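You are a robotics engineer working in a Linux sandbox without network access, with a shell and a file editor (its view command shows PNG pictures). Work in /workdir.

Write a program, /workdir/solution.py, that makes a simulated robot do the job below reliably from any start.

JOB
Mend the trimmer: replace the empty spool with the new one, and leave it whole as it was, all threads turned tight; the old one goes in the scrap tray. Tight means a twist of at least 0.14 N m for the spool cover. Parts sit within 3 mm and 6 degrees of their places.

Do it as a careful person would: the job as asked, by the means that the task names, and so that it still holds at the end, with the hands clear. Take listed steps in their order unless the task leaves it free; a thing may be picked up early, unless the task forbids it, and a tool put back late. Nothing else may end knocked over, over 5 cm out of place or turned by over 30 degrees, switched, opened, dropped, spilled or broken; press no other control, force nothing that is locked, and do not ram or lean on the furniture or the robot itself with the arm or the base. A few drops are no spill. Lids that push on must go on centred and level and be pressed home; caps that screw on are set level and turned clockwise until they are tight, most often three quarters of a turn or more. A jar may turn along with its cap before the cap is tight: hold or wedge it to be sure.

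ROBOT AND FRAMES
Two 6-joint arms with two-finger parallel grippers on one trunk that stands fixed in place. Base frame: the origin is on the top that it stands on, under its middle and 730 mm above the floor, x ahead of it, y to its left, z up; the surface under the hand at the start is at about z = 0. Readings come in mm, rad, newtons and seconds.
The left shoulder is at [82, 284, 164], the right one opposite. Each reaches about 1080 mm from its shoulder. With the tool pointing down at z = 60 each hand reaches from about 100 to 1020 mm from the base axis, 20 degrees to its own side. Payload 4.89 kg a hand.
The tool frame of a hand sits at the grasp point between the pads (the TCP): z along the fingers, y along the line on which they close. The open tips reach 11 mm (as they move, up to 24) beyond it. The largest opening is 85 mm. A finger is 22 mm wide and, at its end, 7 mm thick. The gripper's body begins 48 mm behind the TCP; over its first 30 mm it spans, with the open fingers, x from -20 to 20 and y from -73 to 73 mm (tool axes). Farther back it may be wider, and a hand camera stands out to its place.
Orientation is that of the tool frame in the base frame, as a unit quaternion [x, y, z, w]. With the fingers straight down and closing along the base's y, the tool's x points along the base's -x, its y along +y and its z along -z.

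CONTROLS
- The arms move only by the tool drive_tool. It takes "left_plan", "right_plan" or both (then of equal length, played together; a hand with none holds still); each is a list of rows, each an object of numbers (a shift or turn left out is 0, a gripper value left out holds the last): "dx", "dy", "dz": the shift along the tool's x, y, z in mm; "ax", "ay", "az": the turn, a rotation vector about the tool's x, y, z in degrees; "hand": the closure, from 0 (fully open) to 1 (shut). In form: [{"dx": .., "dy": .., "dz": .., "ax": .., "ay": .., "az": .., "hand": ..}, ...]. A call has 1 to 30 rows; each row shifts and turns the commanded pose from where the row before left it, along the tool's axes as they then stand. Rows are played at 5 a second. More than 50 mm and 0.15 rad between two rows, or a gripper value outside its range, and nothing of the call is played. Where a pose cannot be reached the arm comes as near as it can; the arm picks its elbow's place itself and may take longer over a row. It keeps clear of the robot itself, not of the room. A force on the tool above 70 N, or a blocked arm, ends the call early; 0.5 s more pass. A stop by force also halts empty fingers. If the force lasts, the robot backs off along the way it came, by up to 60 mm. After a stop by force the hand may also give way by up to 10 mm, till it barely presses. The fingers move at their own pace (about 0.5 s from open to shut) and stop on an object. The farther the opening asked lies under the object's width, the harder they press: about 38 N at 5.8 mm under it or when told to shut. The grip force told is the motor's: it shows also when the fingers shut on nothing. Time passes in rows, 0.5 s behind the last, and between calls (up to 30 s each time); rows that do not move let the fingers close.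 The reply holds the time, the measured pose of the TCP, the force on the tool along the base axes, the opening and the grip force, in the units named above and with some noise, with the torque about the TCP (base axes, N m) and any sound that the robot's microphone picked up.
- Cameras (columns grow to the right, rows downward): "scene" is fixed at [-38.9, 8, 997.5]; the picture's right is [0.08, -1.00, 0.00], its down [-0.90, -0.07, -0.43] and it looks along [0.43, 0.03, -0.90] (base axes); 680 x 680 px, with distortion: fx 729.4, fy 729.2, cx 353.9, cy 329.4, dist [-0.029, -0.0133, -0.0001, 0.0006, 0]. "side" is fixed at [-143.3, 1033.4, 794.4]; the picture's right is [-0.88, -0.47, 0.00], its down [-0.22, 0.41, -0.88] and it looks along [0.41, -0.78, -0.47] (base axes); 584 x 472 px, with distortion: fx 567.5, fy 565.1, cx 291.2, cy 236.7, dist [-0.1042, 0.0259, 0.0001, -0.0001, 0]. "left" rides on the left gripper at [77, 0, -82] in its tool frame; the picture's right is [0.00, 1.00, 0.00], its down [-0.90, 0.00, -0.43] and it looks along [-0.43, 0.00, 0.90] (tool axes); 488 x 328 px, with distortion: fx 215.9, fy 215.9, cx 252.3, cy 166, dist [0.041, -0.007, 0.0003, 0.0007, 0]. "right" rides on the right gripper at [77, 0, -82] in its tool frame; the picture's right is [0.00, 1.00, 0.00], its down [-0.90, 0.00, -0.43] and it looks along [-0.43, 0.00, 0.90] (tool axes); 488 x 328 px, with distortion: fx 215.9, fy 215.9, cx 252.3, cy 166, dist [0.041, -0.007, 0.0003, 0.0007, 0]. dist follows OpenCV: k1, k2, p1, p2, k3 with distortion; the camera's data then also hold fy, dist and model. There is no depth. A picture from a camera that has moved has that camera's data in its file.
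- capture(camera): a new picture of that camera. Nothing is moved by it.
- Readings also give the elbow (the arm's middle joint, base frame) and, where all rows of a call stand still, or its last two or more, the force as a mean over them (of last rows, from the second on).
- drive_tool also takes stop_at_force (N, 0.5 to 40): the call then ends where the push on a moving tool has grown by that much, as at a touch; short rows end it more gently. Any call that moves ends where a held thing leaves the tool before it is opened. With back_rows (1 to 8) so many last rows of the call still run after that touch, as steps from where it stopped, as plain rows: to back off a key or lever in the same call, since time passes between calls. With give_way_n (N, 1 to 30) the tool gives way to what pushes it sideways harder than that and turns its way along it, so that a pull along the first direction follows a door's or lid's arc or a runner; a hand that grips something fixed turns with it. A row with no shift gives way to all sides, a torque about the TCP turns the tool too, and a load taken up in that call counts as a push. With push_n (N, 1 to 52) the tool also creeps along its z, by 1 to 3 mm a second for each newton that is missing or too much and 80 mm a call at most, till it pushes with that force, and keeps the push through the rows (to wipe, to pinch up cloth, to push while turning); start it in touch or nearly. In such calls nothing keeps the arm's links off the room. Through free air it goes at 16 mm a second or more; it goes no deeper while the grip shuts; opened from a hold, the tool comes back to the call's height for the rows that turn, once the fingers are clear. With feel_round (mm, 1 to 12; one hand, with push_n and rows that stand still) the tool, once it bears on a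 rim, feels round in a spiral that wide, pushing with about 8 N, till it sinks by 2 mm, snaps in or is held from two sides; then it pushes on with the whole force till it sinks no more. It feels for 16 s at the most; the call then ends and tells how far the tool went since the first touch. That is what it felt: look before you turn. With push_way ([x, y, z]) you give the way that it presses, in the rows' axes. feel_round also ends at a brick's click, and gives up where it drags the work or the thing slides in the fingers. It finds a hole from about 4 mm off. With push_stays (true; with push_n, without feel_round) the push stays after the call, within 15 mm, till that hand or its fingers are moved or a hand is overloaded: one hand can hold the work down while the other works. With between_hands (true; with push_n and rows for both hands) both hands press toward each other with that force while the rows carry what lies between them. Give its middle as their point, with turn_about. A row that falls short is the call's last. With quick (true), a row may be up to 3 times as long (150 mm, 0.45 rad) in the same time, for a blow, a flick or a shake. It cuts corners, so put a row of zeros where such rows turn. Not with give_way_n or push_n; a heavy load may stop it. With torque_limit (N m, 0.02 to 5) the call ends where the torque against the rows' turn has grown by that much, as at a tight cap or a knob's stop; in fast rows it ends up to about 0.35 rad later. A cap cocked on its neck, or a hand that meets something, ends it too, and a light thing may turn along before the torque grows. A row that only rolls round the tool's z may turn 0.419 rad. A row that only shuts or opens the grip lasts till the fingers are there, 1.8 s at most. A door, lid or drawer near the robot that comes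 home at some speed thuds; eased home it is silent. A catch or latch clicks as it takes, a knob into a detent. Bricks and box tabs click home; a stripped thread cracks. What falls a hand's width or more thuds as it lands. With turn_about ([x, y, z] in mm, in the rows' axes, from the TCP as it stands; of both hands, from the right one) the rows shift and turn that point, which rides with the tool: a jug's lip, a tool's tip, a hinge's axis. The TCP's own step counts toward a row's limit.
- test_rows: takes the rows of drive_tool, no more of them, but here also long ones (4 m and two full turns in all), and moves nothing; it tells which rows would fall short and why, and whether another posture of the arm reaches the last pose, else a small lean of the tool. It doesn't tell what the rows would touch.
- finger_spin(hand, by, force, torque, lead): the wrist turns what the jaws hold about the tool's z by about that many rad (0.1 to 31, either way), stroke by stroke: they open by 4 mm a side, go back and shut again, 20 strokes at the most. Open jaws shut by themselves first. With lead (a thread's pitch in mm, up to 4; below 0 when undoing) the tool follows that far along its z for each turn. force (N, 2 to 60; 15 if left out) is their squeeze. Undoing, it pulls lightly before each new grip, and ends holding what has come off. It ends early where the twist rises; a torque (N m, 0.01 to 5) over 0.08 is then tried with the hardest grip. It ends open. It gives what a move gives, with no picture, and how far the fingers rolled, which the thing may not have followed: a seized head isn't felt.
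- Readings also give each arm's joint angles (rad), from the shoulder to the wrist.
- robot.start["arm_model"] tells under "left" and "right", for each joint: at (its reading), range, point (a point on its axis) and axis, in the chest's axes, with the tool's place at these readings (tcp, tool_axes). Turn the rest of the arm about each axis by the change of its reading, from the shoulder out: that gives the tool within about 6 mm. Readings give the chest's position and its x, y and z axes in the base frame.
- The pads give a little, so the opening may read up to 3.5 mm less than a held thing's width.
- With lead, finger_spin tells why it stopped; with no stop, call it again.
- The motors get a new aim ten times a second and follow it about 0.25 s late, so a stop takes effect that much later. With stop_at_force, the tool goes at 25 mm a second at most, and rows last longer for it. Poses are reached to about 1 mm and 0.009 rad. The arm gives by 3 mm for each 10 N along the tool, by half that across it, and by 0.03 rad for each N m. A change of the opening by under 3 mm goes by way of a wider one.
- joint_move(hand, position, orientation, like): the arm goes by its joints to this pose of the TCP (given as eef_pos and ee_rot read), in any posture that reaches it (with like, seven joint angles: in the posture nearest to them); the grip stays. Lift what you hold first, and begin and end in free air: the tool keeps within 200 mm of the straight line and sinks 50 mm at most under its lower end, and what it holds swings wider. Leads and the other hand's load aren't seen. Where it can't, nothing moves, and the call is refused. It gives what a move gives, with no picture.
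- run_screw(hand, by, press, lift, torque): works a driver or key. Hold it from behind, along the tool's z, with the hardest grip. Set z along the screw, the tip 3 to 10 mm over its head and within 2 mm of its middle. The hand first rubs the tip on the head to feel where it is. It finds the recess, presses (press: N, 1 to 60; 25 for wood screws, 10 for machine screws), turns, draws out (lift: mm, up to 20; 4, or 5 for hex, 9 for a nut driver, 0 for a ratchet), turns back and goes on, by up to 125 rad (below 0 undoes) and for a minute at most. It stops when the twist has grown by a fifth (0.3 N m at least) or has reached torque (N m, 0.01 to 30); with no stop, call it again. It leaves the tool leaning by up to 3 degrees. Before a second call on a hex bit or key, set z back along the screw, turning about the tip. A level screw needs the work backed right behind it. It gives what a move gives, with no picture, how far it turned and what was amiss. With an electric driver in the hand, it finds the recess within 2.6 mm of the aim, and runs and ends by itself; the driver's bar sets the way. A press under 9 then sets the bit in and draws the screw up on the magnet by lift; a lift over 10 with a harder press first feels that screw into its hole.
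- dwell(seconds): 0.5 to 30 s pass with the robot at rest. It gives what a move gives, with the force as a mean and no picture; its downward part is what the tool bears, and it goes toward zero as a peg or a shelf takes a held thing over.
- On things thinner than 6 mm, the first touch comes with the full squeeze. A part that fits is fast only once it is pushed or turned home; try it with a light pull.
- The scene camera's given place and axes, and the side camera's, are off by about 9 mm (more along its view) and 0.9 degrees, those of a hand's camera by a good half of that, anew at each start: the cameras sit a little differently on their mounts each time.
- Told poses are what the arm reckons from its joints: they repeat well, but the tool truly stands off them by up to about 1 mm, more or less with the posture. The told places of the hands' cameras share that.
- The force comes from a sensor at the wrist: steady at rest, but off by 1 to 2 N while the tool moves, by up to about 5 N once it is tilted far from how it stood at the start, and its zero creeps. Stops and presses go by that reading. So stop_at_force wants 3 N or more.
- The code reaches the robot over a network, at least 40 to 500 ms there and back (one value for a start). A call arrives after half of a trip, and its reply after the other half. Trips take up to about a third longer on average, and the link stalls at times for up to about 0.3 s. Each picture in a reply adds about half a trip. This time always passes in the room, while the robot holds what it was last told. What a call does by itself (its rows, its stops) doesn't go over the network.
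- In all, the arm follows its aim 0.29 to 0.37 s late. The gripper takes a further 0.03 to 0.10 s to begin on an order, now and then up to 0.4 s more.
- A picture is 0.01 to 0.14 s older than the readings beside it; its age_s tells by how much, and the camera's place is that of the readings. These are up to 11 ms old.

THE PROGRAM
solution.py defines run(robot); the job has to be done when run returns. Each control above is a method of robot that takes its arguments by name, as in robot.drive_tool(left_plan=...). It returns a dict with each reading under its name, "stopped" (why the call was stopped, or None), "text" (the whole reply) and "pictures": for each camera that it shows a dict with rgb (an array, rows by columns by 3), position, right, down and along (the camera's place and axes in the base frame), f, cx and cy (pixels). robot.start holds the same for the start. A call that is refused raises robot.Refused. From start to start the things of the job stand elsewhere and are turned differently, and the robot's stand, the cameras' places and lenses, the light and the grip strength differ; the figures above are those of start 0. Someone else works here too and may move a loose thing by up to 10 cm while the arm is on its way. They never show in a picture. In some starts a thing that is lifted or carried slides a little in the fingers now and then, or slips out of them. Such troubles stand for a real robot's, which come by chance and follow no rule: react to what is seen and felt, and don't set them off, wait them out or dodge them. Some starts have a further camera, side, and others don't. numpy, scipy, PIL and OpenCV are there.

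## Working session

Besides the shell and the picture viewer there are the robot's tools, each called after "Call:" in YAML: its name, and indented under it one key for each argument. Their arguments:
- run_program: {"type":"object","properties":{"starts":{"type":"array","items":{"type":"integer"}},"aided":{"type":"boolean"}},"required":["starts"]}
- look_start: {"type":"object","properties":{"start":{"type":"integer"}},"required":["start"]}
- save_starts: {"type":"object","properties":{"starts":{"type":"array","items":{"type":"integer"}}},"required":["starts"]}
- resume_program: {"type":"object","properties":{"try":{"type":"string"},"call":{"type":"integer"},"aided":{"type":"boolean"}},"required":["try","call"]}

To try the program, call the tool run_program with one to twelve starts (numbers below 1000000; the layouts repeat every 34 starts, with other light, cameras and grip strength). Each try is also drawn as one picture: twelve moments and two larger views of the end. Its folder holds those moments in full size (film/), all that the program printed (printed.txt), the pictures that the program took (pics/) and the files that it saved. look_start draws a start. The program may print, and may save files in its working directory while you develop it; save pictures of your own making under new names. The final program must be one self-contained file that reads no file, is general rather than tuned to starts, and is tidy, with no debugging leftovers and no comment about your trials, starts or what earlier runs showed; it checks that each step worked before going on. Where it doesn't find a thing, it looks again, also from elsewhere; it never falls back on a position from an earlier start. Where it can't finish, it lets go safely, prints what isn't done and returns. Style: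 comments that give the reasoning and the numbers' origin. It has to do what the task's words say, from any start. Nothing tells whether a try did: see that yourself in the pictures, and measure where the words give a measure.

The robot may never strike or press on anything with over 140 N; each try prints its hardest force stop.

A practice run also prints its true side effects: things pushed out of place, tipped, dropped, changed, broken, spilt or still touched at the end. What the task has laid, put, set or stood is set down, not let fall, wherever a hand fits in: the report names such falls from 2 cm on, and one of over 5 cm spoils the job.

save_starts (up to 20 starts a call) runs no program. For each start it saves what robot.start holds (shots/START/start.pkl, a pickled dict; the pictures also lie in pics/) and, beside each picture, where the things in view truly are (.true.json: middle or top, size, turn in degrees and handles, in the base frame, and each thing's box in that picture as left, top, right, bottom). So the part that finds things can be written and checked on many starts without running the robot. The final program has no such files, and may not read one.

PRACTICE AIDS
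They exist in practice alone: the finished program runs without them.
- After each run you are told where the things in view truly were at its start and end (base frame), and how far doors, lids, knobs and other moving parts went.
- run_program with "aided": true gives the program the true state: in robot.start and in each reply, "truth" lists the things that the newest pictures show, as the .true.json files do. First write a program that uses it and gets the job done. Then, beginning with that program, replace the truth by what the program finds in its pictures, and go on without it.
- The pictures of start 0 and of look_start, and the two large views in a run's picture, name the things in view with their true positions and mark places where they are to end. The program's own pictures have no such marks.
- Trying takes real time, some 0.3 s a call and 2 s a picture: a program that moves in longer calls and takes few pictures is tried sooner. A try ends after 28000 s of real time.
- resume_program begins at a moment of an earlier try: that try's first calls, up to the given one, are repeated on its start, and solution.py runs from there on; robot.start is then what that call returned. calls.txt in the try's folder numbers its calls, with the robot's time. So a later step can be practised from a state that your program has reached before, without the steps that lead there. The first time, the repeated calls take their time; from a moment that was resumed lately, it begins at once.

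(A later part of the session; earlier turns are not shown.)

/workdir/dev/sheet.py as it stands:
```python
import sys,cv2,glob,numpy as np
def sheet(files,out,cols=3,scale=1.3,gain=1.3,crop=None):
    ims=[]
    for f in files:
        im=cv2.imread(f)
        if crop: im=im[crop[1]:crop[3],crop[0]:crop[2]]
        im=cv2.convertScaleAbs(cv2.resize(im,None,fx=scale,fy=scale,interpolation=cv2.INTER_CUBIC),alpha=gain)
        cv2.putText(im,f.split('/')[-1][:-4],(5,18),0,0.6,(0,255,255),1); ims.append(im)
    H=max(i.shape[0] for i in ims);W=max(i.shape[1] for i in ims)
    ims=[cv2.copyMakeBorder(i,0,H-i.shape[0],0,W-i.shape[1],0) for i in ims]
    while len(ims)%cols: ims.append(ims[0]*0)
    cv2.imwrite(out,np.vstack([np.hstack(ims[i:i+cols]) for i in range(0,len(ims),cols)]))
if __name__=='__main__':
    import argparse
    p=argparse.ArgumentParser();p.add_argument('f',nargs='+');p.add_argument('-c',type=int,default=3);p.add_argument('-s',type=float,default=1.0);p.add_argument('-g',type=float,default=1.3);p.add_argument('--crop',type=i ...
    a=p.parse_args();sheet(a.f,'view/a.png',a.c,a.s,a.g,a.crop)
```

View /workdir/view/a.png

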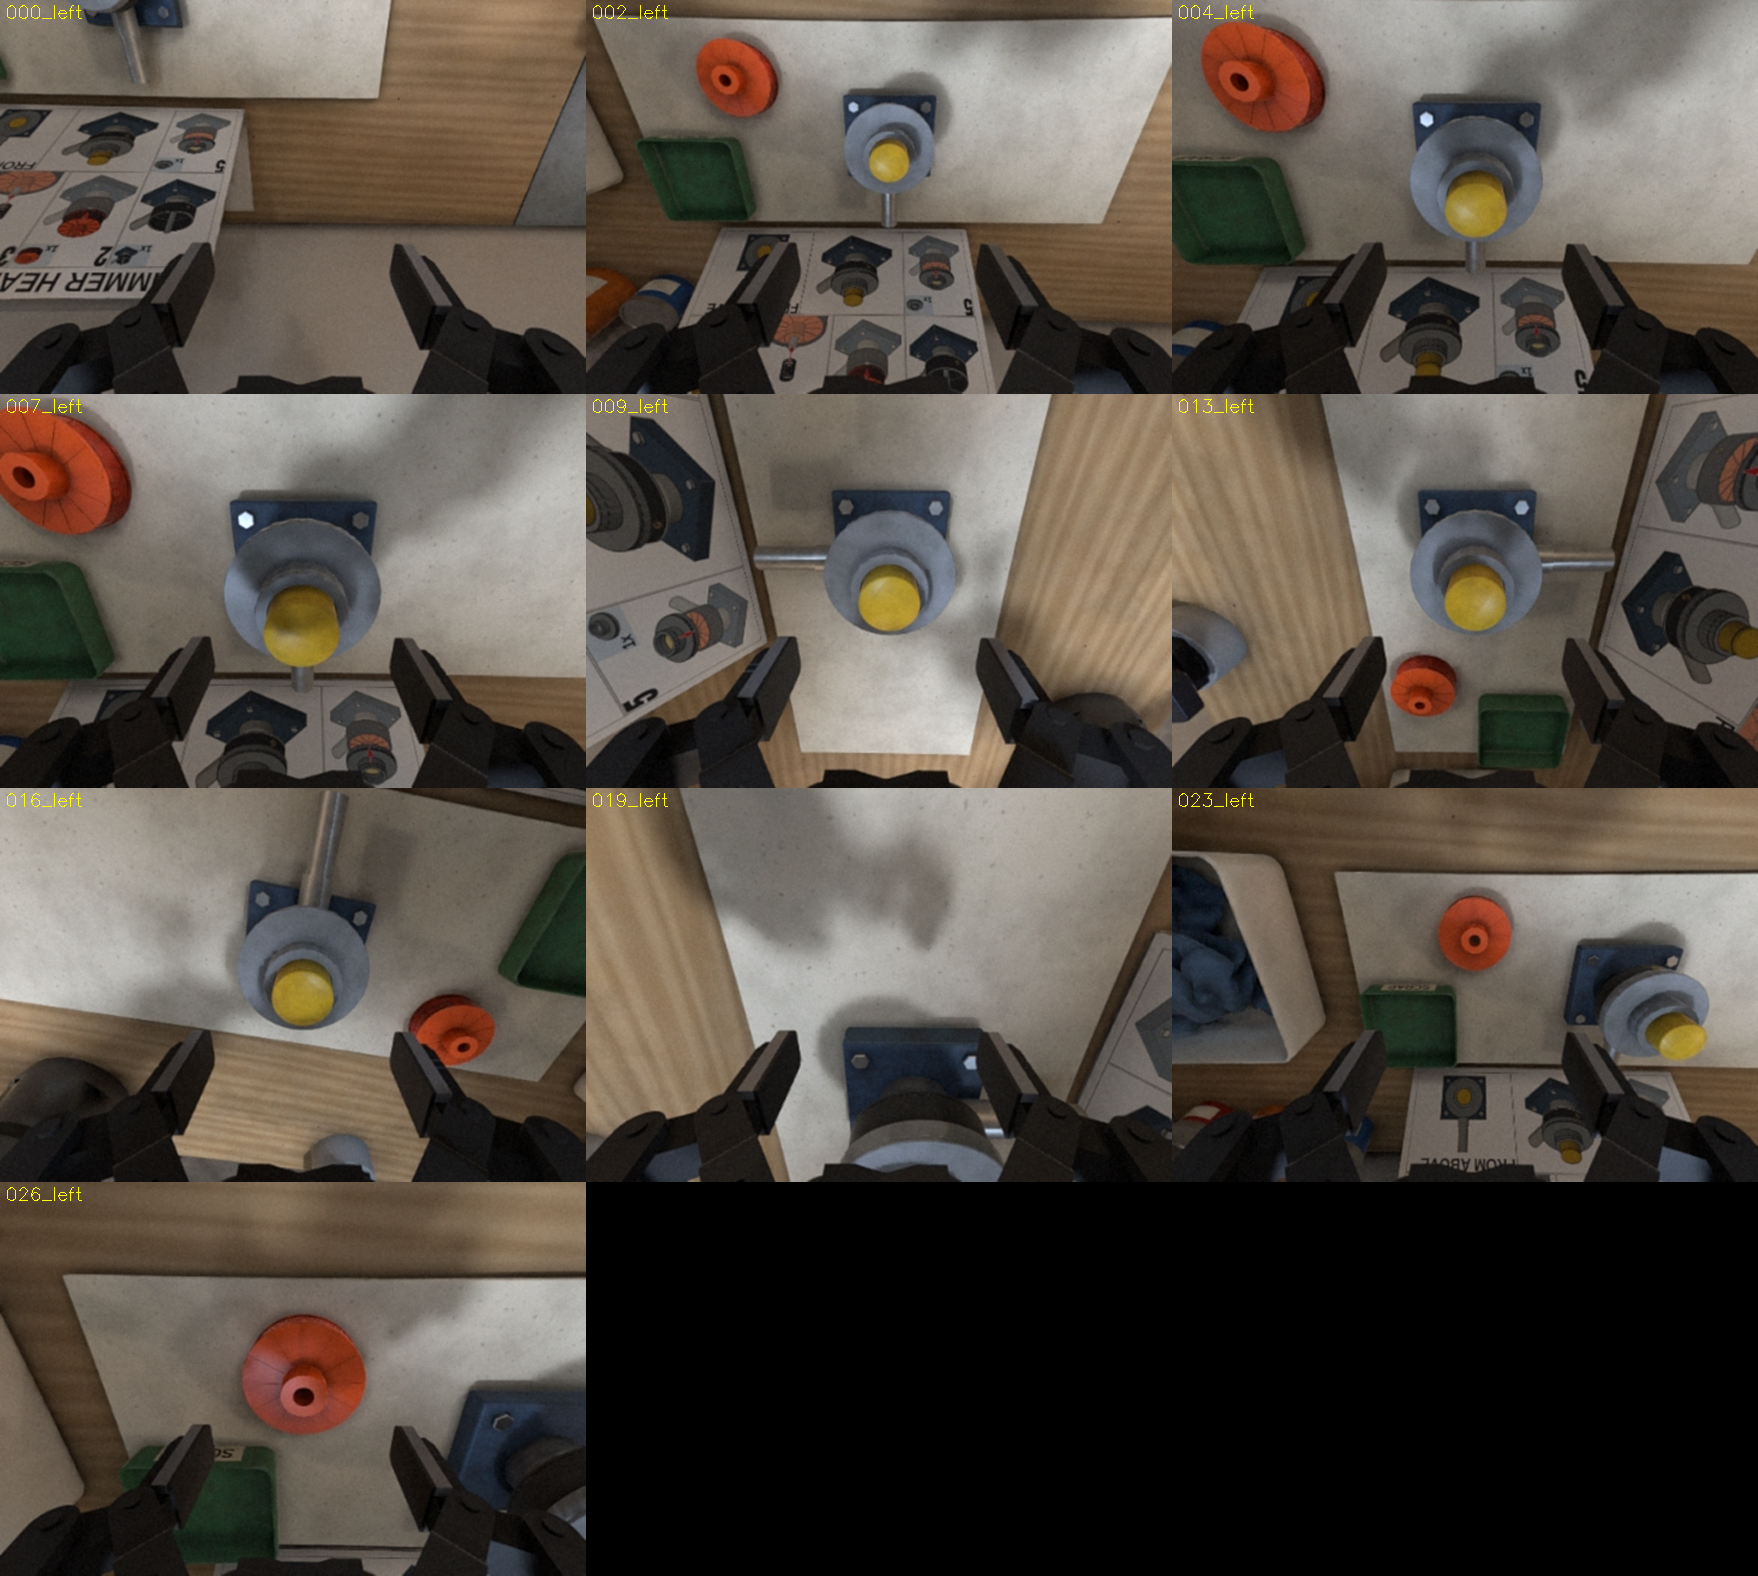

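```bash
cd /workdir; cat > dev/base.py <<'E'
import numpy as np, cv2, pickle
from scipy.spatial.transform import Rotation as Rot
np.set_printoptions(precision=2, suppress=True, linewidth=200)
DOWN = np.diag([-1.0, 1.0, -1.0])
def down(yaw):
    return Rot.from_euler('z', yaw, degrees=True).as_matrix() @ DOWN
def tip(w): return 11 + np.sqrt(57.5**2 - (37 - (85 - w) / 2)**2) - 44
class Arm:
    def __init__(s, robot, side):
        s.robot, s.side, s.r = robot, side, robot.start
        s.log = []; s.sync()
    def sync(s): s.cp, s.cR = s.p, s.R
    def get(s, k): return np.array(s.r[f'{s.side}_{k}'], float)
    @property
    def p(s): return s.get('eef_pos')
    @property
    def R(s): return Rot.from_quat(s.get('ee_rot')).as_matrix()
    def show(s, tag=''):
        e = (Rot.from_matrix(s.R @ DOWN)).as_euler('zyx', degrees=True)
        extra = {k: v for k, v in s.r.items() if not k.startswith(('left', 'right', 'chest')) and k not in ('text', 'time', 'truth', 'pictures', 'stopped', 'arm_model')}
        print(tag, 't', s.r['time'], 'p', s.p, 'err', s.p - s.cp, 'ypr', e, 'F', s.get('ft_force'), 'T', s.r[s.side+'_torque'], 'w', s.get('gripper_width'), s.get('grasp_force'), s.r['stopped'] or '', extra or '')
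    def drive(s, rows, **k):
        s.r = s.robot.drive_tool(**{s.side + '_plan': rows}, **k)
        for r in rows:
            s.cp = s.cp + s.cR @ [r.get(k, 0) for k in ('dx', 'dy', 'dz')]
            s.cR = s.cR @ Rot.from_rotvec([r.get(k, 0) for k in ('ax', 'ay', 'az')], degrees=True).as_matrix()
        if s.r['stopped'] or 'push_n' in k or 'give_way_n' in k: s.sync()
        return s.r
    def rows(s, p, R=None, step=30, turn=0.13, hand=None):
        p0, R0 = s.cp, s.cR
        if R is None: R = R0
        w = Rot.from_matrix(R0.T @ R).as_rotvec()
        n = max(1, int(np.ceil(max(np.linalg.norm(p - p0) / step, np.linalg.norm(w) / turn))))
        out = []
        for i in range(n):
            Ri = R0 @ Rot.from_rotvec(w * i / n).as_matrix()
            d = Ri.T @ (p - p0) / n
            a = np.degrees(w / n)
            row = dict(dx=d[0], dy=d[1], dz=d[2], ax=a[0], ay=a[1], az=a[2])
            if hand is not None: row['hand'] = hand
            out.append({k: float(v) for k, v in row.items()})
        return out
    def go(s, p, R=None, step=30, turn=0.13, hand=None, **k):
        rows = s.rows(np.array(p, float), R, step, turn, hand)
        while rows:
            s.drive(rows[:30], **k); rows = rows[30:]
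            if s.r['stopped']: break
        return s.r
    def grip(s, w):
        return s.drive([{'hand': float(np.clip(1 - w / 85, 0, 1))}, {}, {}])
    def still(s, n=3): return s.drive([{}] * n)
    def snap(s, tag='', cam=None):
        r = s.robot.capture(camera=cam or s.side)
        s.log.append((tag, r, s.r))
        pickle.dump(s.log, open('log.pkl', 'wb'))
        return r
def truth(r, name):
    for t in r.get('truth', []):
        if t['name'] == name: return t
def tell(r, *names):
    for t in r.get('truth', []):
        if 'centre' in t and any(k in t['name'] for k in names or ('spool', 'spring', 'button')): print('   ', {k: v for k, v in t.items() if k != 'box'})
E
cat > dev/e2.py <<'E'
def run(robot):
    a = Arm(robot, 'left')
    c = np.array(truth(robot.start, 'bump button')['centre'])
    x, y = c[:2]
    a.go([x, y, 250], down(0)); a.show()
    for d in ([1,0,0],[1,0,0],[0,1,0],[0,-1,0],[-.3,0,0],[-.3,0,0],[-.3,0,0],[-.3,0,0],[-.8,0,0], [0,0,-50], [0,50,0], [0,-50,0]):
        a.go(a.cp + d); a.show(str(d))
    for w in (75, 70, 60, 50, 40, 30, 20, 10, 0, 70):
        a.grip(w); print(w, a.get('gripper_width'), a.get('grasp_force'))
    a.go([x, y, 140], down(0)); a.show()
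    a.go([x, y, 115], step=2, stop_at_force=4); a.show('touch'); print(a.r['text'][:200])
    a.still(); a.show()
    a.go(a.cp + [0, 0, 5]); a.show()
    a.snap()
    a.grip(0); a.show('grip'); a.snap()
    a.robot.dwell(seconds=1); a.still(); a.show()
E
cat dev/base.py dev/e2.py > solution.py
```

```text
(no output)
```

Call:
run_program:
  starts: [0]
  aided: true

```text
start 0: the program ran to its end; ended at 41 s after 32 calls; force stops 0; side effects: head cover is still touched; picture: runs/004_start0/film.png
truly, at the start (base frame, mm): new spool middle [290.0, -59.0, 35.0], turned 31.0 degrees; bump button middle [360.0, 130.0, 129.0], turned -90.0 degrees; spool cover middle [360.0, 130.0, 107.0], turned -90.0 degrees; scrap tray top [425.0, -145.0, 16.0], turned 90.0 degrees; scrap tray middle [425.0, -145.0, 27.0], turned -90.0 degrees; grease tin middle [670.0, -290.0, 31.0], turned -90.0 degrees; leaflet middle [619.0, 52.0, 133.0], turned -90.0 degrees; hand cleaner tin middle [660.0, -410.0, 50.0], turned -90.0 degrees; blue t-shirt middle [333.0, -453.0, 48.0], its own corners (two of the hem, then the upper outer ends) [[427.0, -444.0, 8.0], [323.0, -472.0, 6.0], [414.0, -324.0, 16.0], [402.0, -512.0, 5.0]], the middle of its top edge [223.0, -420.0, 9.0], 12% lying open; trimmer head middle [395.0, 130.0, 72.0], turned -90.0 degrees; washing basket middle [325.0, -430.0, 43.0], turned -90.0 degrees
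truly, at the end (base frame, mm): new spool middle [290.0, -59.0, 35.0], turned 31.0 degrees; bump button middle [360.0, 130.0, 129.0], turned -90.0 degrees; spool cover middle [360.0, 130.0, 107.0], turned -90.0 degrees; scrap tray top [425.0, -145.0, 16.0], turned 90.0 degrees; trimmer head middle [395.0, 130.0, 72.0], turned -90.0 degrees; cream work board middle [365.0, 130.0, 6.0], turned -90.0 degrees; leaflet middle [619.0, 52.0, 133.0], turned -90.0 degrees; scrap tray middle [425.0, -145.0, 27.0], turned -90.0 degrees; grease tin middle [670.0, -290.0, 31.0], turned -90.0 degrees; hand cleaner tin middle [660.0, -410.0, 50.0], turned -90.0 degrees; blue t-shirt middle [333.0, -453.0, 48.0], its own corners (two of the hem, then the upper outer ends) [[427.0, -444.0, 8.0], [323.0, -472.0, 6.0], [414.0, -324.0, 16.0], [402.0, -512.0, 5.0]], the middle of its top edge [223.0, -420.0, 9.0], 12% lying open; washing basket middle [325.0, -430.0, 43.0], turned -90.0 degrees
, 0.01, 0.0] w 85.1 0.0  
[-0.3, 0, 0] t 7.3 p [362.1 130.6 249.1] err [ 0.4  0.6 -0.9] ypr [ 0.  0. -0.] F [ 0.   0.  -0.1] T [0.01, 0.0, -0.01] w 85.1 0.0  
[-0.3, 0, 0] t 8.2 p [361.5 129.4 249.2] err [ 0.1 -0.6 -0.8] ypr [ 0.  0. -0.] F [0.2 0.3 0. ] T [-0.05, 0.03, -0.01] w 85.1 0.0  
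[-0.3, 0, 0] t 9.1 p [361.6 129.5 249.2] err [ 0.5 -0.5 -0.8] ypr [ 0.  0. -0.] F [0.  0.4 0.1] T [-0.06, 0.02, -0.02] w 85.1 0.0  
[-0.3, 0, 0] t 10.0 p [361.6 129.4 249.2] err [ 0.8 -0.6 -0.8] ypr [ 0.  0. -0.] F [ 0.3  0.  -0.1] T [0.0, 0.05, -0.02] w 85.1 0.0  
[-0.8, 0, 0] t 10.9 p [360.4 129.4 249.2] err [ 0.4 -0.6 -0.8] ypr [ 0.  0. -0.] F [-0.1  0.2  0.4] T [-0.01, 0.0, 0.01] w 85.1 0.1  
[0, 0, -50] t 12.1 p [360.2 130.1 199.7] err [ 0.2  0.1 -0.3] ypr [ 0.  0. -0.] F [ 0.1 -0.5  0.8] T [0.09, 0.01, 0.01] w 85.1 0.0  
[0, 50, 0] t 13.2 p [360.1 180.2 199.4] err [ 0.1  0.2 -0.6] ypr [ 0.    0.   -0.23] F [ 0.1  0.3 -0.1] T [-0.03, 0.0, 0.01] w 85.1 0.0  
[0, -50, 0] t 14.3 p [359.7 129.8 199.7] err [-0.3 -0.2 -0.3] ypr [0.   0.   0.23] F [-0.1  0.7  0.3] T [-0.09, 0.0, -0.01] w 85.1 0.0  
75 75.2 0.1
70 70.4 0.0
60 60.5 0.1
50 50.4 0.1
40 40.3 0.1
30 30.4 0.0
20 20.3 0.1
10 10.4 0.1
0 0.0 27.8
70 70.4 0.0
 t 30.7 p [360.5 129.6 139.5] err [ 0.5 -0.4 -0.5] ypr [-0.    0.11  0.11] F [-0.1 -0.3  0.9] T [0.05, 0.0, 0.0] w 70.4 0.1  
touch t 33.9 p [360.3 129.6 119.1] err [0. 0. 0.] ypr [ 0.  0. -0.] F [-0.2  0.7  1.5] T [-0.06, -0.06, 0.0] w 70.4 0.1 stopped in row 13 (left hand): the force on the tool changed by as much as was asked; the commanded pose now lies on the row's line, as far along as the tool got {'stopped in row 13 (left hand)': "the force on the tool changed by as much as was asked; the commanded pose now lies on the row's line, as far along as the tool got"}
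time: 33.9
left_eef_pos: [360.3, 129.6, 119.1]
left_ee_rot: [0.0, 1.0, 0.0, 0.0]
left_ft_force: [-0.2, 0.7, 1.5]
left_torque: [-0.06, -0.06, 0.0]
left_gripper_width: 70.4
left_grasp_force: 0.1
left_jo
 t 35.3 p [360.3 129.6 119.1] err [0. 0. 0.] ypr [ 0.  0. -0.] F [-0.1  0.6  1.3] T [-0.08, -0.04, 0.01] w 70.4 0.2  
 t 36.2 p [360.2 129.7 124.3] err [-0.1  0.1  0.2] ypr [0.   0.   0.11] F [-0.2  0.2 -0.7] T [-0.02, -0.03, -0.01] w 70.4 0.0  
grip t 37.8 p [360.2 130.  124.6] err [-0.1  0.4  0.5] ypr [0.   0.   0.11] F [-1.1  1.1  2.8] T [-0.04, -0.06, 0.0] w 56.0 38.1  
 t 40.9 p [360.2 130.  124.6] err [-0.1  0.4  0.5] ypr [0.   0.   0.11] F [-1.   1.6  2.9] T [-0.1, -0.04, -0.01] w 56.0 37.1
```

```bash
cd /workdir; head -8 runs/004_start0/printed.txt; cat > dev/e3.py <<'E'
def run(robot):
    a = Arm(robot, 'left')
    a.show()
    for i in range(14):
        a.drive([{'az': -5.0}]*2+[{}]*2); a.show(f'{-(i+1)*10}')
    tell(a.snap())
    a.grip(70); a.show()
    tell(a.snap())
E
cat dev/base.py dev/e3.py > solution.py
```

```text
 t 2.9 p [359.8 130.3 249. ] err [-0.2  0.3 -1. ] ypr [0.   0.   0.23] F [0.5 0.3 0.6] T [-0.01, 0.08, 0.0] w 85.1 0.1  
[1, 0, 0] t 3.8 p [361.3 129.5 249.2] err [ 0.3 -0.5 -0.8] ypr [ 0.  0. -0.] F [-0.3  0.3  0.6] T [-0.02, -0.03, -0.01] w 85.1 0.1  
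[1, 0, 0] t 4.7 p [362.3 129.7 249.2] err [ 0.3 -0.3 -0.8] ypr [ 0.  0. -0.] F [0.3 0.2 0.4] T [-0.02, 0.02, 0.0] w 85.1 0.1  
[0, 1, 0] t 5.6 p [362.1 130.7 249.1] err [ 0.1 -0.3 -0.9] ypr [ 0.  0. -0.] F [0.4 0.3 0.3] T [-0.04, 0.05, 0.0] w 85.1 0.1  
[0, -1, 0] t 6.5 p [362.1 130.6 249.1] err [ 0.1  0.6 -0.9] ypr [ 0.  0. -0.] F [0.1 0.  0.2] T [0.0, 0.01, 0.0] w 85.1 0.0  
[-0.3, 0, 0] t 7.3 p [362.1 130.6 249.1] err [ 0.4  0.6 -0.9] ypr [ 0.  0. -0.] F [ 0.   0.  -0.1] T [0.01, 0.0, -0.01] w 85.1 0.0  
[-0.3, 0, 0] t 8.2 p [361.5 129.4 249.2] err [ 0.1 -0.6 -0.8] ypr [ 0.  0. -0.] F [0.2 0.3 0. ] T [-0.05, 0.03, -0.01] w 85.1 0.0  
[-0.3, 0, 0] t 9.1 p [361.6 129.5 249.2] err [ 0.5 -0.5 -0.8] ypr [ 0.  0. -0.] F [0.  0.4 0.1] T [-0.06, 0.02, -0.02] w 85.1 0.0  
```

Call:
resume_program:
  try: "runs/004_start0"
  call: 32
  aided: true

```text
start 0: the program ran to its end; ended at 64 s after 17 calls; force stops 0; side effects: none; picture: runs/005_start0/film.png
truly, at the start (base frame, mm): new spool middle [290.0, -59.0, 35.0], turned 31.0 degrees; bump button middle [360.0, 130.0, 129.0], turned -90.0 degrees; spool cover middle [360.0, 130.0, 107.0], turned -90.0 degrees; scrap tray top [425.0, -145.0, 16.0], turned 90.0 degrees; scrap tray middle [425.0, -145.0, 27.0], turned -90.0 degrees; grease tin middle [670.0, -290.0, 31.0], turned -90.0 degrees; leaflet middle [619.0, 52.0, 133.0], turned -90.0 degrees; hand cleaner tin middle [660.0, -410.0, 50.0], turned -90.0 degrees; blue t-shirt middle [333.0, -453.0, 48.0], its own corners (two of the hem, then the upper outer ends) [[427.0, -444.0, 8.0], [323.0, -472.0, 6.0], [414.0, -324.0, 16.0], [402.0, -512.0, 5.0]], the middle of its top edge [223.0, -420.0, 9.0], 12% lying open; trimmer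 head middle [395.0, 130.0, 72.0], turned -90.0 degrees; washing basket middle [325.0, -430.0, 43.0], turned -90.0 degrees
truly, at the end (base frame, mm): new spool middle [290.0, -59.0, 35.0], turned 31.0 degrees; bump button middle [360.0, 130.0, 129.0], turned -90.0 degrees; spool cover middle [360.0, 130.0, 108.0], turned 50.0 degrees; scrap tray top [425.0, -145.0, 16.0], turned 90.0 degrees; trimmer head middle [395.0, 130.0, 72.0], turned -90.0 degrees; cream work board middle [365.0, 130.0, 6.0], turned -90.0 degrees; leaflet middle [619.0, 52.0, 133.0], turned -90.0 degrees; scrap tray middle [425.0, -145.0, 27.0], turned -90.0 degrees; grease tin middle [670.0, -290.0, 31.0], turned -90.0 degrees; hand cleaner tin middle [660.0, -410.0, 50.0], turned -90.0 degrees; blue t-shirt middle [333.0, -453.0, 48.0], its own corners (two of the hem, then the upper outer ends) [[427.0, -444.0, 8.0], [323.0, -472.0, 6.0], [414.0, -324.0, 16.0], [402.0, -512.0, 5.0]], the middle of its top edge [223.0, -420.0, 9.0], 12% lying open; washing basket middle [325.0, -430.0, 43.0], turned -90.0 degrees
] T [0.0, -0.05, -0.04] w 56.0 37.2  
-40 t 46.8 p [360.  130.4 124.8] err [0.  0.2 0.3] ypr [39.88  0.04  0.11] F [-0.7  1.2  3.1] T [-0.02, 0.05, -0.03] w 56.0 37.4  
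-50 t 48.3 p [360.  130.4 124.9] err [0.  0.2 0.4] ypr [49.8   0.2   0.16] F [-0.9  0.8  2.9] T [0.02, 0.04, -0.05] w 56.0 37.3  
-60 t 49.8 p [359.9 130.4 125. ] err [-0.1  0.2  0.5] ypr [59.9   0.21  0.14] F [-0.5  0.8  3.4] T [0.04, 0.1, -0.05] w 56.0 36.8  
-70 t 51.3 p [359.9 130.5 125. ] err [-0.1  0.3  0.5] ypr [69.89  0.16  0.03] F [-1.7  1.1  3.6] T [0.0, -0.08, -0.04] w 56.0 37.9  
-80 t 52.8 p [359.8 130.6 125.3] err [-0.2  0.4  0.8] ypr [80.02  0.16  0.01] F [-1.2  0.9  2.9] T [0.01, 0.0, -0.05] w 56.0 37.5  
-90 t 54.3 p [359.8 130.6 125.4] err [-0.2  0.4  0.9] ypr [89.84  0.16  0.  ] F [-1.2  0.9  2.6] T [0.03, -0.01, -0.06] w 56.0 37.4  
-100 t 55.8 p [359.7 130.6 125.5] err [-0.3  0.4  1. ] ypr [99.98  0.16 -0.01] F [-0.9  0.5  2.2] T [0.05, 0.01, -0.03] w 56.0 37.5  
-110 t 57.3 p [359.7 130.6 125.6] err [-0.3  0.4  1.1] ypr [109.95   0.07  -0.09] F [-1.2  0.6  3.1] T [0.02, 0.0, -0.04] w 56.0 37.6  
-120 t 58.8 p [359.7 130.5 125.7] err [-0.3  0.3  1.2] ypr [119.74   0.06  -0.1 ] F [-1.4  1.4  5.5] T [-0.02, 0.09, -0.04] w 56.0 38.0  
-130 t 60.2 p [359.6 130.5 125.7] err [-0.4  0.3  1.2] ypr [129.84   0.05  -0.1 ] F [-2.1  1.7  5.1] T [-0.05, -0.01, -0.05] w 56.0 37.6  
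-140 t 61.7 p [359.6 130.5 125.8] err [-0.4  0.3  1.3] ypr [139.87   0.04  -0.11] F [-1.8  1.1  4.9] T [0.03, 0.02, -0.04] w 56.0 37.2  
    {'name': 'new spool', 'centre': [290.0, -59.0, 35.0], 'size': [85.0, 85.0, 46.0], 'yaw': 31.0, 'tilt': 0, 'foot_top_z': [12.0, 58.0]}
    {'name': 'bump button', 'centre': [360.0, 130.0, 129.0], 'size': [48.0, 48.0, 38.0], 'yaw': -90.0, 'tilt': 0, 'foot_top_z': [110.0, 148.0]}
    {'name': 'spool cover', 'centre': [360.0, 130.0, 108.0], 'size': [103.0, 103.0, 32.0], 'yaw': 50.0, 'tilt': 0, 'foot_top_z': [92.0, 124.0]}
 t 63.8 p [359.6 130.4 125.8] err [-0.4  0.2  1.3] ypr [139.87   0.04  -0.11] F [-0.1  0.2 -0.1] T [-0.01, -0.02, -0.02] w 70.1 0.2  
    {'name': 'new spool', 'centre': [290.0, -59.0, 35.0], 'size': [85.0, 85.0, 46.0], 'yaw': 31.0, 'tilt': 0, 'foot_top_z': [12.0, 58.0]}
    {'name': 'bump button', 'centre': [360.0, 130.0, 129.0], 'size': [48.0, 48.0, 38.0], 'yaw': -90.0, 'tilt': 0, 'foot_top_z': [110.0, 148.0]}
    {'name': 'spool cover', 'centre': [360.0, 130.0, 108.0], 'size': [103.0, 103.0, 32.0], 'yaw': 50.0, 'tilt': 0, 'foot_top_z': [92.0, 124.0]}
```

```bash
cd /workdir; head -4 runs/005_start0/printed.txt; cat > dev/e3.py <<'E'
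def run(robot):
    a = Arm(robot, 'left')
    a.show()
    for i in range(3):
        a.r = robot.finger_spin(hand='left', by=-20, force=30, lead=-3); a.sync(); a.show('spin'); print(a.r['text'][:400])
        tell(a.snap(), 'cover')
        if a.get('grasp_force') > 5: break
E
cat dev/base.py dev/e3.py > solution.py
```

```text
 t 40.9 p [360.  130.2 124.5] err [0. 0. 0.] ypr [0.   0.   0.11] F [-1.   1.6  2.9] T [-0.1, -0.04, -0.01] w 56.0 37.4  
-10 t 42.4 p [360.  130.2 124.6] err [0.  0.  0.1] ypr [9.76 0.01 0.11] F [-1.   1.   2.9] T [0.02, -0.04, -0.22] w 56.0 37.7  
-20 t 43.9 p [360.  130.3 124.6] err [0.  0.1 0.1] ypr [19.92  0.02  0.11] F [-0.7  0.5  2.8] T [0.09, 0.04, -0.12] w 56.0 38.4  
-30 t 45.3 p [360.  130.3 124.7] err [0.  0.1 0.2] ypr [29.91  0.03  0.11] F [-1.3  1.   2.6] T [0.0, -0.05, -0.04] w 56.0 37.2  
```

Call:
resume_program:
  try: "runs/004_start0"
  call: 32
  aided: true

```text
start 0: the program ran to its end; ended at 90 s after 2 calls; force stops 0; side effects: head cover is still touched; picture: runs/006_start0/film.png
truly, at the start (base frame, mm): new spool middle [290.0, -59.0, 35.0], turned 31.0 degrees; bump button middle [360.0, 130.0, 129.0], turned -90.0 degrees; spool cover middle [360.0, 130.0, 107.0], turned -90.0 degrees; scrap tray top [425.0, -145.0, 16.0], turned 90.0 degrees; scrap tray middle [425.0, -145.0, 27.0], turned -90.0 degrees; grease tin middle [670.0, -290.0, 31.0], turned -90.0 degrees; leaflet middle [619.0, 52.0, 133.0], turned -90.0 degrees; hand cleaner tin middle [660.0, -410.0, 50.0], turned -90.0 degrees; blue t-shirt middle [333.0, -453.0, 48.0], its own corners (two of the hem, then the upper outer ends) [[427.0, -444.0, 8.0], [323.0, -472.0, 6.0], [414.0, -324.0, 16.0], [402.0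, -512.0, 5.0]], the middle of its top edge [223.0, -420.0, 9.0], 12% lying open; trimmer head middle [395.0, 130.0, 72.0], turned -90.0 degrees; washing basket middle [325.0, -430.0, 43.0], turned -90.0 degrees
truly, at the end (base frame, mm): new spool middle [290.0, -59.0, 35.0], turned 31.0 degrees; bump button middle [359.0, 130.0, 129.0], turned -90.0 degrees; spool cover middle [359.0, 130.0, 118.0], turned -140.0 degrees; scrap tray top [425.0, -145.0, 16.0], turned 90.0 degrees; trimmer head middle [394.0, 130.0, 72.0], turned -90.0 degrees; cream work board middle [365.0, 130.0, 6.0], turned -90.0 degrees; leaflet middle [619.0, 52.0, 133.0], turned -90.0 degrees; scrap tray middle [425.0, -145.0, 27.0], turned -90.0 degrees; grease tin middle [670.0, -290.0, 31.0], turned -90.0 degrees; hand cleaner tin middle [660.0, -410.0, 50.0], turned -90.0 degrees; blue t-shirt middle [333.0, -453.0, 48.0], its own corners (two of the hem, then the upper outer ends) [[427.0, -444.0, 8.0], [323.0, -472.0, 6.0], [414.0, -324.0, 16.0], [402.0, -512.0, 5.0]], the middle of its top edge [223.0, -420.0, 9.0], 12% lying open; washing basket middle [325.0, -430.0, 43.0], turned -90.0 degrees
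 t 40.9 p [360.  130.2 124.5] err [0. 0. 0.] ypr [0.   0.   0.11] F [-1.   1.6  2.9] T [-0.1, -0.04, -0.01] w 56.0 37.4  
spin t 89.5 p [358.9 130.  135.5] err [0. 0. 0.] ypr [130.1   -0.45   0.42] F [-0.1  0.7 -0.1] T [-0.08, -0.03, -0.01] w 56.0 37.6 it has come off its thread and is still held {'fingers rolled': -11.694, 'strokes': 5}
time: 89.5
left_eef_pos: [358.9, 130.0, 135.5]
left_ee_rot: [0.907, -0.422, 0.002, -0.005]
left_ft_force: [-0.1, 0.7, -0.1]
left_torque: [-0.08, -0.03, -0.01]
left_gripper_width: 56.0
left_grasp_force: 37.6
left_joint angles: [0.449, -0.087, 0.0, 2.224, 2.142, 1.58, 2.719]
left_elbow: [23.9, 429.8, 587.0]
right_eef_pos: [522.4, -203.5, 355.6]
right_ee_rot: [0.0, 1.0, 0.0, 0.0]
right_ft_force: [0.4
    {'name': 'spool cover', 'centre': [359.0, 130.0, 118.0], 'size': [103.0, 103.0, 32.0], 'yaw': -140.0, 'tilt': 0, 'foot_top_z': [102.0, 134.0]}
```

```bash
cd /workdir; cat > dev/e3.py <<'E'
def run(robot):
    a = Arm(robot, 'left')
    a.show()
    x, y = 359, 130
    for i in range(5):
        a.go(a.cp + [0, 0, 6], step=3); a.show('lift')
    a.go([x, y, 215]); a.show()
    a.go([x, y, 215], down(0)); a.show(); tell(a.snap())
    a.go([400, 380, 215]); a.go([400, 380, 60]); a.still(); a.show()
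    a.go([400, 380, 35], step=2, stop_at_force=4); a.show('set'); a.still(); a.show()
    a.grip(75); a.go([400, 380, 110]); tell(a.snap()); a.go([400, 380, 215])
    a.go([x, y, 215]); tell(a.snap())
    a.go([x, y, 175]); a.snap()
    a.grip(60); a.go([x, y, 150]); a.show(); a.grip(0); a.show('button'); a.snap()
    for i in range(5):
        a.go(a.cp + [0, 0, 6], step=3); a.show('lift')
    a.go([x, y, 230]); tell(a.snap())
    a.go([400, 260, 230]); a.go([400, 260, 70]); a.still(); a.show()
    a.go([400, 260, 40], step=2, stop_at_force=4); a.show('set'); a.still(); a.show()
    a.grip(65); a.go([400, 260, 110]); tell(a.snap()); a.go([400, 260, 215])
    a.go([x, y, 215]); tell(a.snap())
    a.go([x, y, 170]); a.snap()
    a.go([x - 40, y, 170], Rot.from_euler('y', -25, degrees=True).as_matrix() @ DOWN); a.snap()
    a.go([x, y, 200], DOWN)
E
cat dev/base.py dev/e3.py > solution.py; cat runs/006_start0/calls.txt | tail -3
cat > dev/pr.sh <<'E'
#!/bin/bash
# prints the newest run's output, shortened
d=${1:-$(ls -d /workdir/runs/* | tail -1)}
sed -e 's/stopped in row.*/STOP/' $d/printed.txt | cut -c1-${2:-220}
E
chmod +x dev/pr.sh
```

```text
32 40.9 s drive_tool
33 89.5 s finger_spin
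34 89.6 s capture
```

Call:
resume_program:
  try: "runs/006_start0"
  call: 34
  aided: true

```text
start 0: the program ran to its end; ended at 149 s after 48 calls; force stops 0; side effects: none; picture: runs/007_start0/film.png
truly, at the start (base frame, mm): new spool middle [290.0, -59.0, 35.0], turned 31.0 degrees; bump button middle [360.0, 130.0, 129.0], turned -90.0 degrees; spool cover middle [360.0, 130.0, 107.0], turned -90.0 degrees; scrap tray top [425.0, -145.0, 16.0], turned 90.0 degrees; scrap tray middle [425.0, -145.0, 27.0], turned -90.0 degrees; grease tin middle [670.0, -290.0, 31.0], turned -90.0 degrees; leaflet middle [619.0, 52.0, 133.0], turned -90.0 degrees; hand cleaner tin middle [660.0, -410.0, 50.0], turned -90.0 degrees; blue t-shirt middle [333.0, -453.0, 48.0], its own corners (two of the hem, then the upper outer ends) [[427.0, -444.0, 8.0], [323.0, -472.0, 6.0], [414.0, -324.0, 16.0], [402.0, -512.0, 5.0]], the middle of its top edge [223.0, -420.0, 9.0], 12% lying open; trimmer head middle [395.0, 130.0, 72.0], turned -90.0 degrees; washing basket middle [325.0, -430.0, 43.0], turned -90.0 degrees
truly, at the end (base frame, mm): new spool middle [290.0, -59.0, 35.0], turned 31.0 degrees; coil spring middle [359.0, 130.0, 127.0], turned -90.0 degrees; bump button middle [399.0, 259.0, 31.0], turned -90.0 degrees; spool cover middle [400.0, 379.0, 28.0], turned 90.0 degrees; empty spool middle [359.0, 130.0, 93.0], turned -90.0 degrees; scrap tray top [425.0, -145.0, 16.0], turned 90.0 degrees; trimmer head middle [394.0, 130.0, 72.0], turned -90.0 degrees; cream work board middle [365.0, 130.0, 6.0], turned -90.0 degrees; leaflet middle [619.0, 52.0, 133.0], turned -90.0 degrees; scrap tray middle [425.0, -145.0, 27.0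], turned -90.0 degrees; grease tin middle [670.0, -290.0, 31.0], turned -90.0 degrees; hand cleaner tin middle [660.0, -410.0, 50.0], turned -90.0 degrees; blue t-shirt middle [333.0, -453.0, 48.0], its own corners (two of the hem, then the upper outer ends) [[427.0, -444.0, 8.0], [323.0, -472.0, 6.0], [414.0, -324.0, 16.0], [402.0, -512.0, 5.0]], the middle of its top edge [223.0, -420.0, 9.0], 12% lying open; washing basket middle [325.0, -430.0, 43.0], turned -90.0 degrees
 127.0], 'size': [20.0, 19.0, 22.0], 'yaw': -90.0, 'tilt': 0, 'foot_top_z': [116.0, 138.0]}
    {'name': 'bump button', 'centre': [359.0, 130.0, 209.0], 'size': [48.0, 48.0, 38.0], 'yaw': -90.0, 'tilt': 0, 'foot_top_z': [190.0, 228.0]}
    {'name': 'spool cover', 'centre': [400.0, 379.0, 28.0], 'size': [103.0, 103.0, 32.0], 'yaw': 90.0, 'tilt': 0, 'foot_top_z': [12.0, 44.0]}
    {'name': 'empty spool', 'centre': [359.0, 130.0, 93.0], 'size': [85.0, 85.0, 46.0], 'yaw': -90.0, 'tilt': 0, 'foot_top_z': [70.0, 116.0]}
 t 134.2 p [399.5 259.5  70.2] err [-0.5 -0.5  0.2] ypr [-0.23 -0.11  0.11] F [-0.2 -0.4  0.1] T [0.05, -0.05, 0.01] w 40.0 37.5  
set t 136.8 p [399.2 259.4  53.7] err [0. 0. 0.] ypr [-0.23 -0.11  0.11] F [ 0.3 -0.4  1.4] T [0.06, 0.06, 0.02] w 40.0 38.0 stopped in row 10 (left hand): the force on the tool changed by as much as was asked; the commanded pose now lies on the row's line, as far along as the tool got {'stopped in row 10 (left hand)': "the force on the tool changed by as much as was asked; the commanded pose now lies on the row's line, as far along as the tool got"}
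 t 138.1 p [399.3 259.4  53.7] err [0.1 0.  0. ] ypr [-0.23 -0.11  0.11] F [0.5 0.  1.2] T [0.02, 0.12, 0.01] w 40.0 37.9  
    {'name': 'new spool', 'centre': [290.0, -59.0, 35.0], 'size': [85.0, 85.0, 46.0], 'yaw': 31.0, 'tilt': 0, 'foot_top_z': [12.0, 58.0]}
    {'name': 'bump button', 'centre': [399.0, 259.0, 31.0], 'size': [48.0, 48.0, 38.0], 'yaw': -90.0, 'tilt': 0, 'foot_top_z': [12.0, 50.0]}
    {'name': 'spool cover', 'centre': [400.0, 379.0, 28.0], 'size': [103.0, 103.0, 32.0], 'yaw': 90.0, 'tilt': 0, 'foot_top_z': [12.0, 44.0]}
    {'name': 'empty spool', 'centre': [359.0, 130.0, 93.0], 'size': [85.0, 85.0, 46.0], 'yaw': -90.0, 'tilt': 0, 'foot_top_z': [70.0, 116.0]}
    {'name': 'new spool', 'centre': [290.0, -59.0, 35.0], 'size': [85.0, 85.0, 46.0], 'yaw': 31.0, 'tilt': 0, 'foot_top_z': [12.0, 58.0]}
    {'name': 'coil spring', 'centre': [359.0, 130.0, 127.0], 'size': [20.0, 19.0, 22.0], 'yaw': -90.0, 'tilt': 0, 'foot_top_z': [116.0, 138.0]}
    {'name': 'bump button', 'centre': [399.0, 259.0, 31.0], 'size': [48.0, 48.0, 38.0], 'yaw': -90.0, 'tilt': 0, 'foot_top_z': [12.0, 50.0]}
    {'name': 'spool cover', 'centre': [400.0, 379.0, 28.0], 'size': [103.0, 103.0, 32.0], 'yaw': 90.0, 'tilt': 0, 'foot_top_z': [12.0, 44.0]}
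    {'name': 'empty spool', 'centre': [359.0, 130.0, 93.0], 'size': [85.0, 85.0, 46.0], 'yaw': -90.0, 'tilt': 0, 'foot_top_z': [70.0, 116.0]}
```

```bash
cd /workdir; dev/pr.sh | grep -v name | cut -c1-150; python3 dev/sheet.py $(ls runs/007_start0/pics/*left.png | tail -10) -s 1.4 -c 4 --crop 90 30 410 328
```

```text
 t 89.6 p [358.9 130.2 135.4] err [0. 0. 0.] ypr [130.1   -0.45   0.42] F [ 0.2  0.6 -0.5] T [-0.07, 0.02, -0.01] w 56.0 37.8  {'taken': ''}
lift t 90.8 p [359.  129.8 141.6] err [ 0.1 -0.4  0.2] ypr [130.1   -0.45   0.42] F [-0.1  0.4 -0.9] T [-0.04, -0.01, 0.0] w 56.0 37.6  
lift t 91.9 p [358.9 129.7 147.6] err [ 0.  -0.5  0.2] ypr [130.1   -0.45   0.42] F [-0.3  0.6 -0.2] T [-0.06, -0.06, 0.01] w 56.0 37.8  
lift t 93.0 p [358.7 129.9 153.4] err [-0.2 -0.3  0. ] ypr [130.1   -0.45   0.42] F [ 0.1  0.2 -1. ] T [-0.02, 0.02, 0.0] w 56.0 37.5  
lift t 94.0 p [359.1 130.  160.1] err [ 0.2 -0.2  0.7] ypr [130.1   -0.45   0.42] F [ 0.   0.2 -0.8] T [-0.01, 0.0, -0.02] w 56.0 37.8  
lift t 95.1 p [358.9 130.  165.9] err [ 0.  -0.2  0.5] ypr [130.1   -0.45   0.42] F [ 0.   0.6 -0.9] T [-0.06, 0.01, -0.01] w 56.0 37.4  
 t 96.2 p [358.5 129.9 215.5] err [-0.5 -0.1  0.5] ypr [130.1   -0.45   0.42] F [-0.4 -0.1 -0.1] T [0.02, -0.06, -0.02] w 56.0 37.8  
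 t 100.6 p [358.3 129.6 215.3] err [-0.7 -0.4  0.3] ypr [-0.23 -0.12  0.23] F [ 0.   0.3 -0.3] T [-0.03, -0.01, 0.0] w 56.0 37.6  
 t 106.4 p [400.  379.7  60.2] err [-0.  -0.3  0.2] ypr [-0.23 -0.12  0.23] F [ 0.1  0.1 -0.1] T [0.01, 0.0, 0.0] w 56.0 38.0  
set t 108.9 p [400.3 379.8  46.5] err [0. 0. 0.] ypr [-0.11 -0.11  0.11] F [0.  0.3 0.1] T [-0.03, -0.03, 0.02] w 56.0 37.9 STOP
 t 110.2 p [400.3 379.8  46.5] err [0. 0. 0.] ypr [-0.23 -0.11  0.11] F [-0.4  0.   0. ] T [-0.02, -0.08, 0.02] w 56.0 37.4  
 t 121.0 p [360.  130.2 151.2] err [1.  0.2 1.2] ypr [-0.23 -0.    0.11] F [0.1 0.5 0.4] T [-0.05, 0.01, 0.01] w 60.0 0.1  
button t 122.5 p [360.1 130.  151.5] err [1.1 0.  1.5] ypr [-0.23 -0.11  0.11] F [-0.5  0.5  0.7] T [-0.07, -0.08, 0.02] w 40.0 37.6  
lift t 123.7 p [359.8 130.1 157. ] err [0.8 0.1 1. ] ypr [-0.23 -0.11  0.11] F [-0.2  0.3 -0.5] T [-0.04, -0.02, -0.01] w 40.0 37.9  
lift t 124.8 p [360.  129.9 163.4] err [ 1.  -0.1  1.4] ypr [-0.23 -0.11  0.11] F [0.1 0.3 0. ] T [-0.02, 0.04, -0.01] w 40.0 38.0  
lift t 125.9 p [359.9 130.  168.7] err [0.9 0.  0.7] ypr [-0.23 -0.11  0.11] F [ 0.1  0.2 -0.4] T [0.01, 0.02, -0.02] w 40.0 38.2  
lift t 127.0 p [359.9 129.9 175. ] err [ 0.9 -0.1  1. ] ypr [-0.23 -0.11  0.11] F [ 0.2 -0.2 -0.3] T [0.06, 0.02, 0.0] w 40.0 37.5  
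lift t 128.1 p [360.1 129.7 181. ] err [ 1.1 -0.3  1. ] ypr [-0.23 -0.11  0.11] F [ 0.3  0.7 -0.3] T [-0.08, 0.04, -0.01] w 40.0 37.1  
 t 134.2 p [399.5 259.5  70.2] err [-0.5 -0.5  0.2] ypr [-0.23 -0.11  0.11] F [-0.2 -0.4  0.1] T [0.05, -0.05, 0.01] w 40.0 37.5  
set t 136.8 p [399.2 259.4  53.7] err [0. 0. 0.] ypr [-0.23 -0.11  0.11] F [ 0.3 -0.4  1.4] T [0.06, 0.06, 0.02] w 40.0 38.0 STOP
 t 138.1 p [399.3 259.4  53.7] err [0.1 0.  0. ] ypr [-0.23 -0.11  0.11] F [0.5 0.  1.2] T [0.02, 0.12, 0.01] w 40.0 37.9  
```

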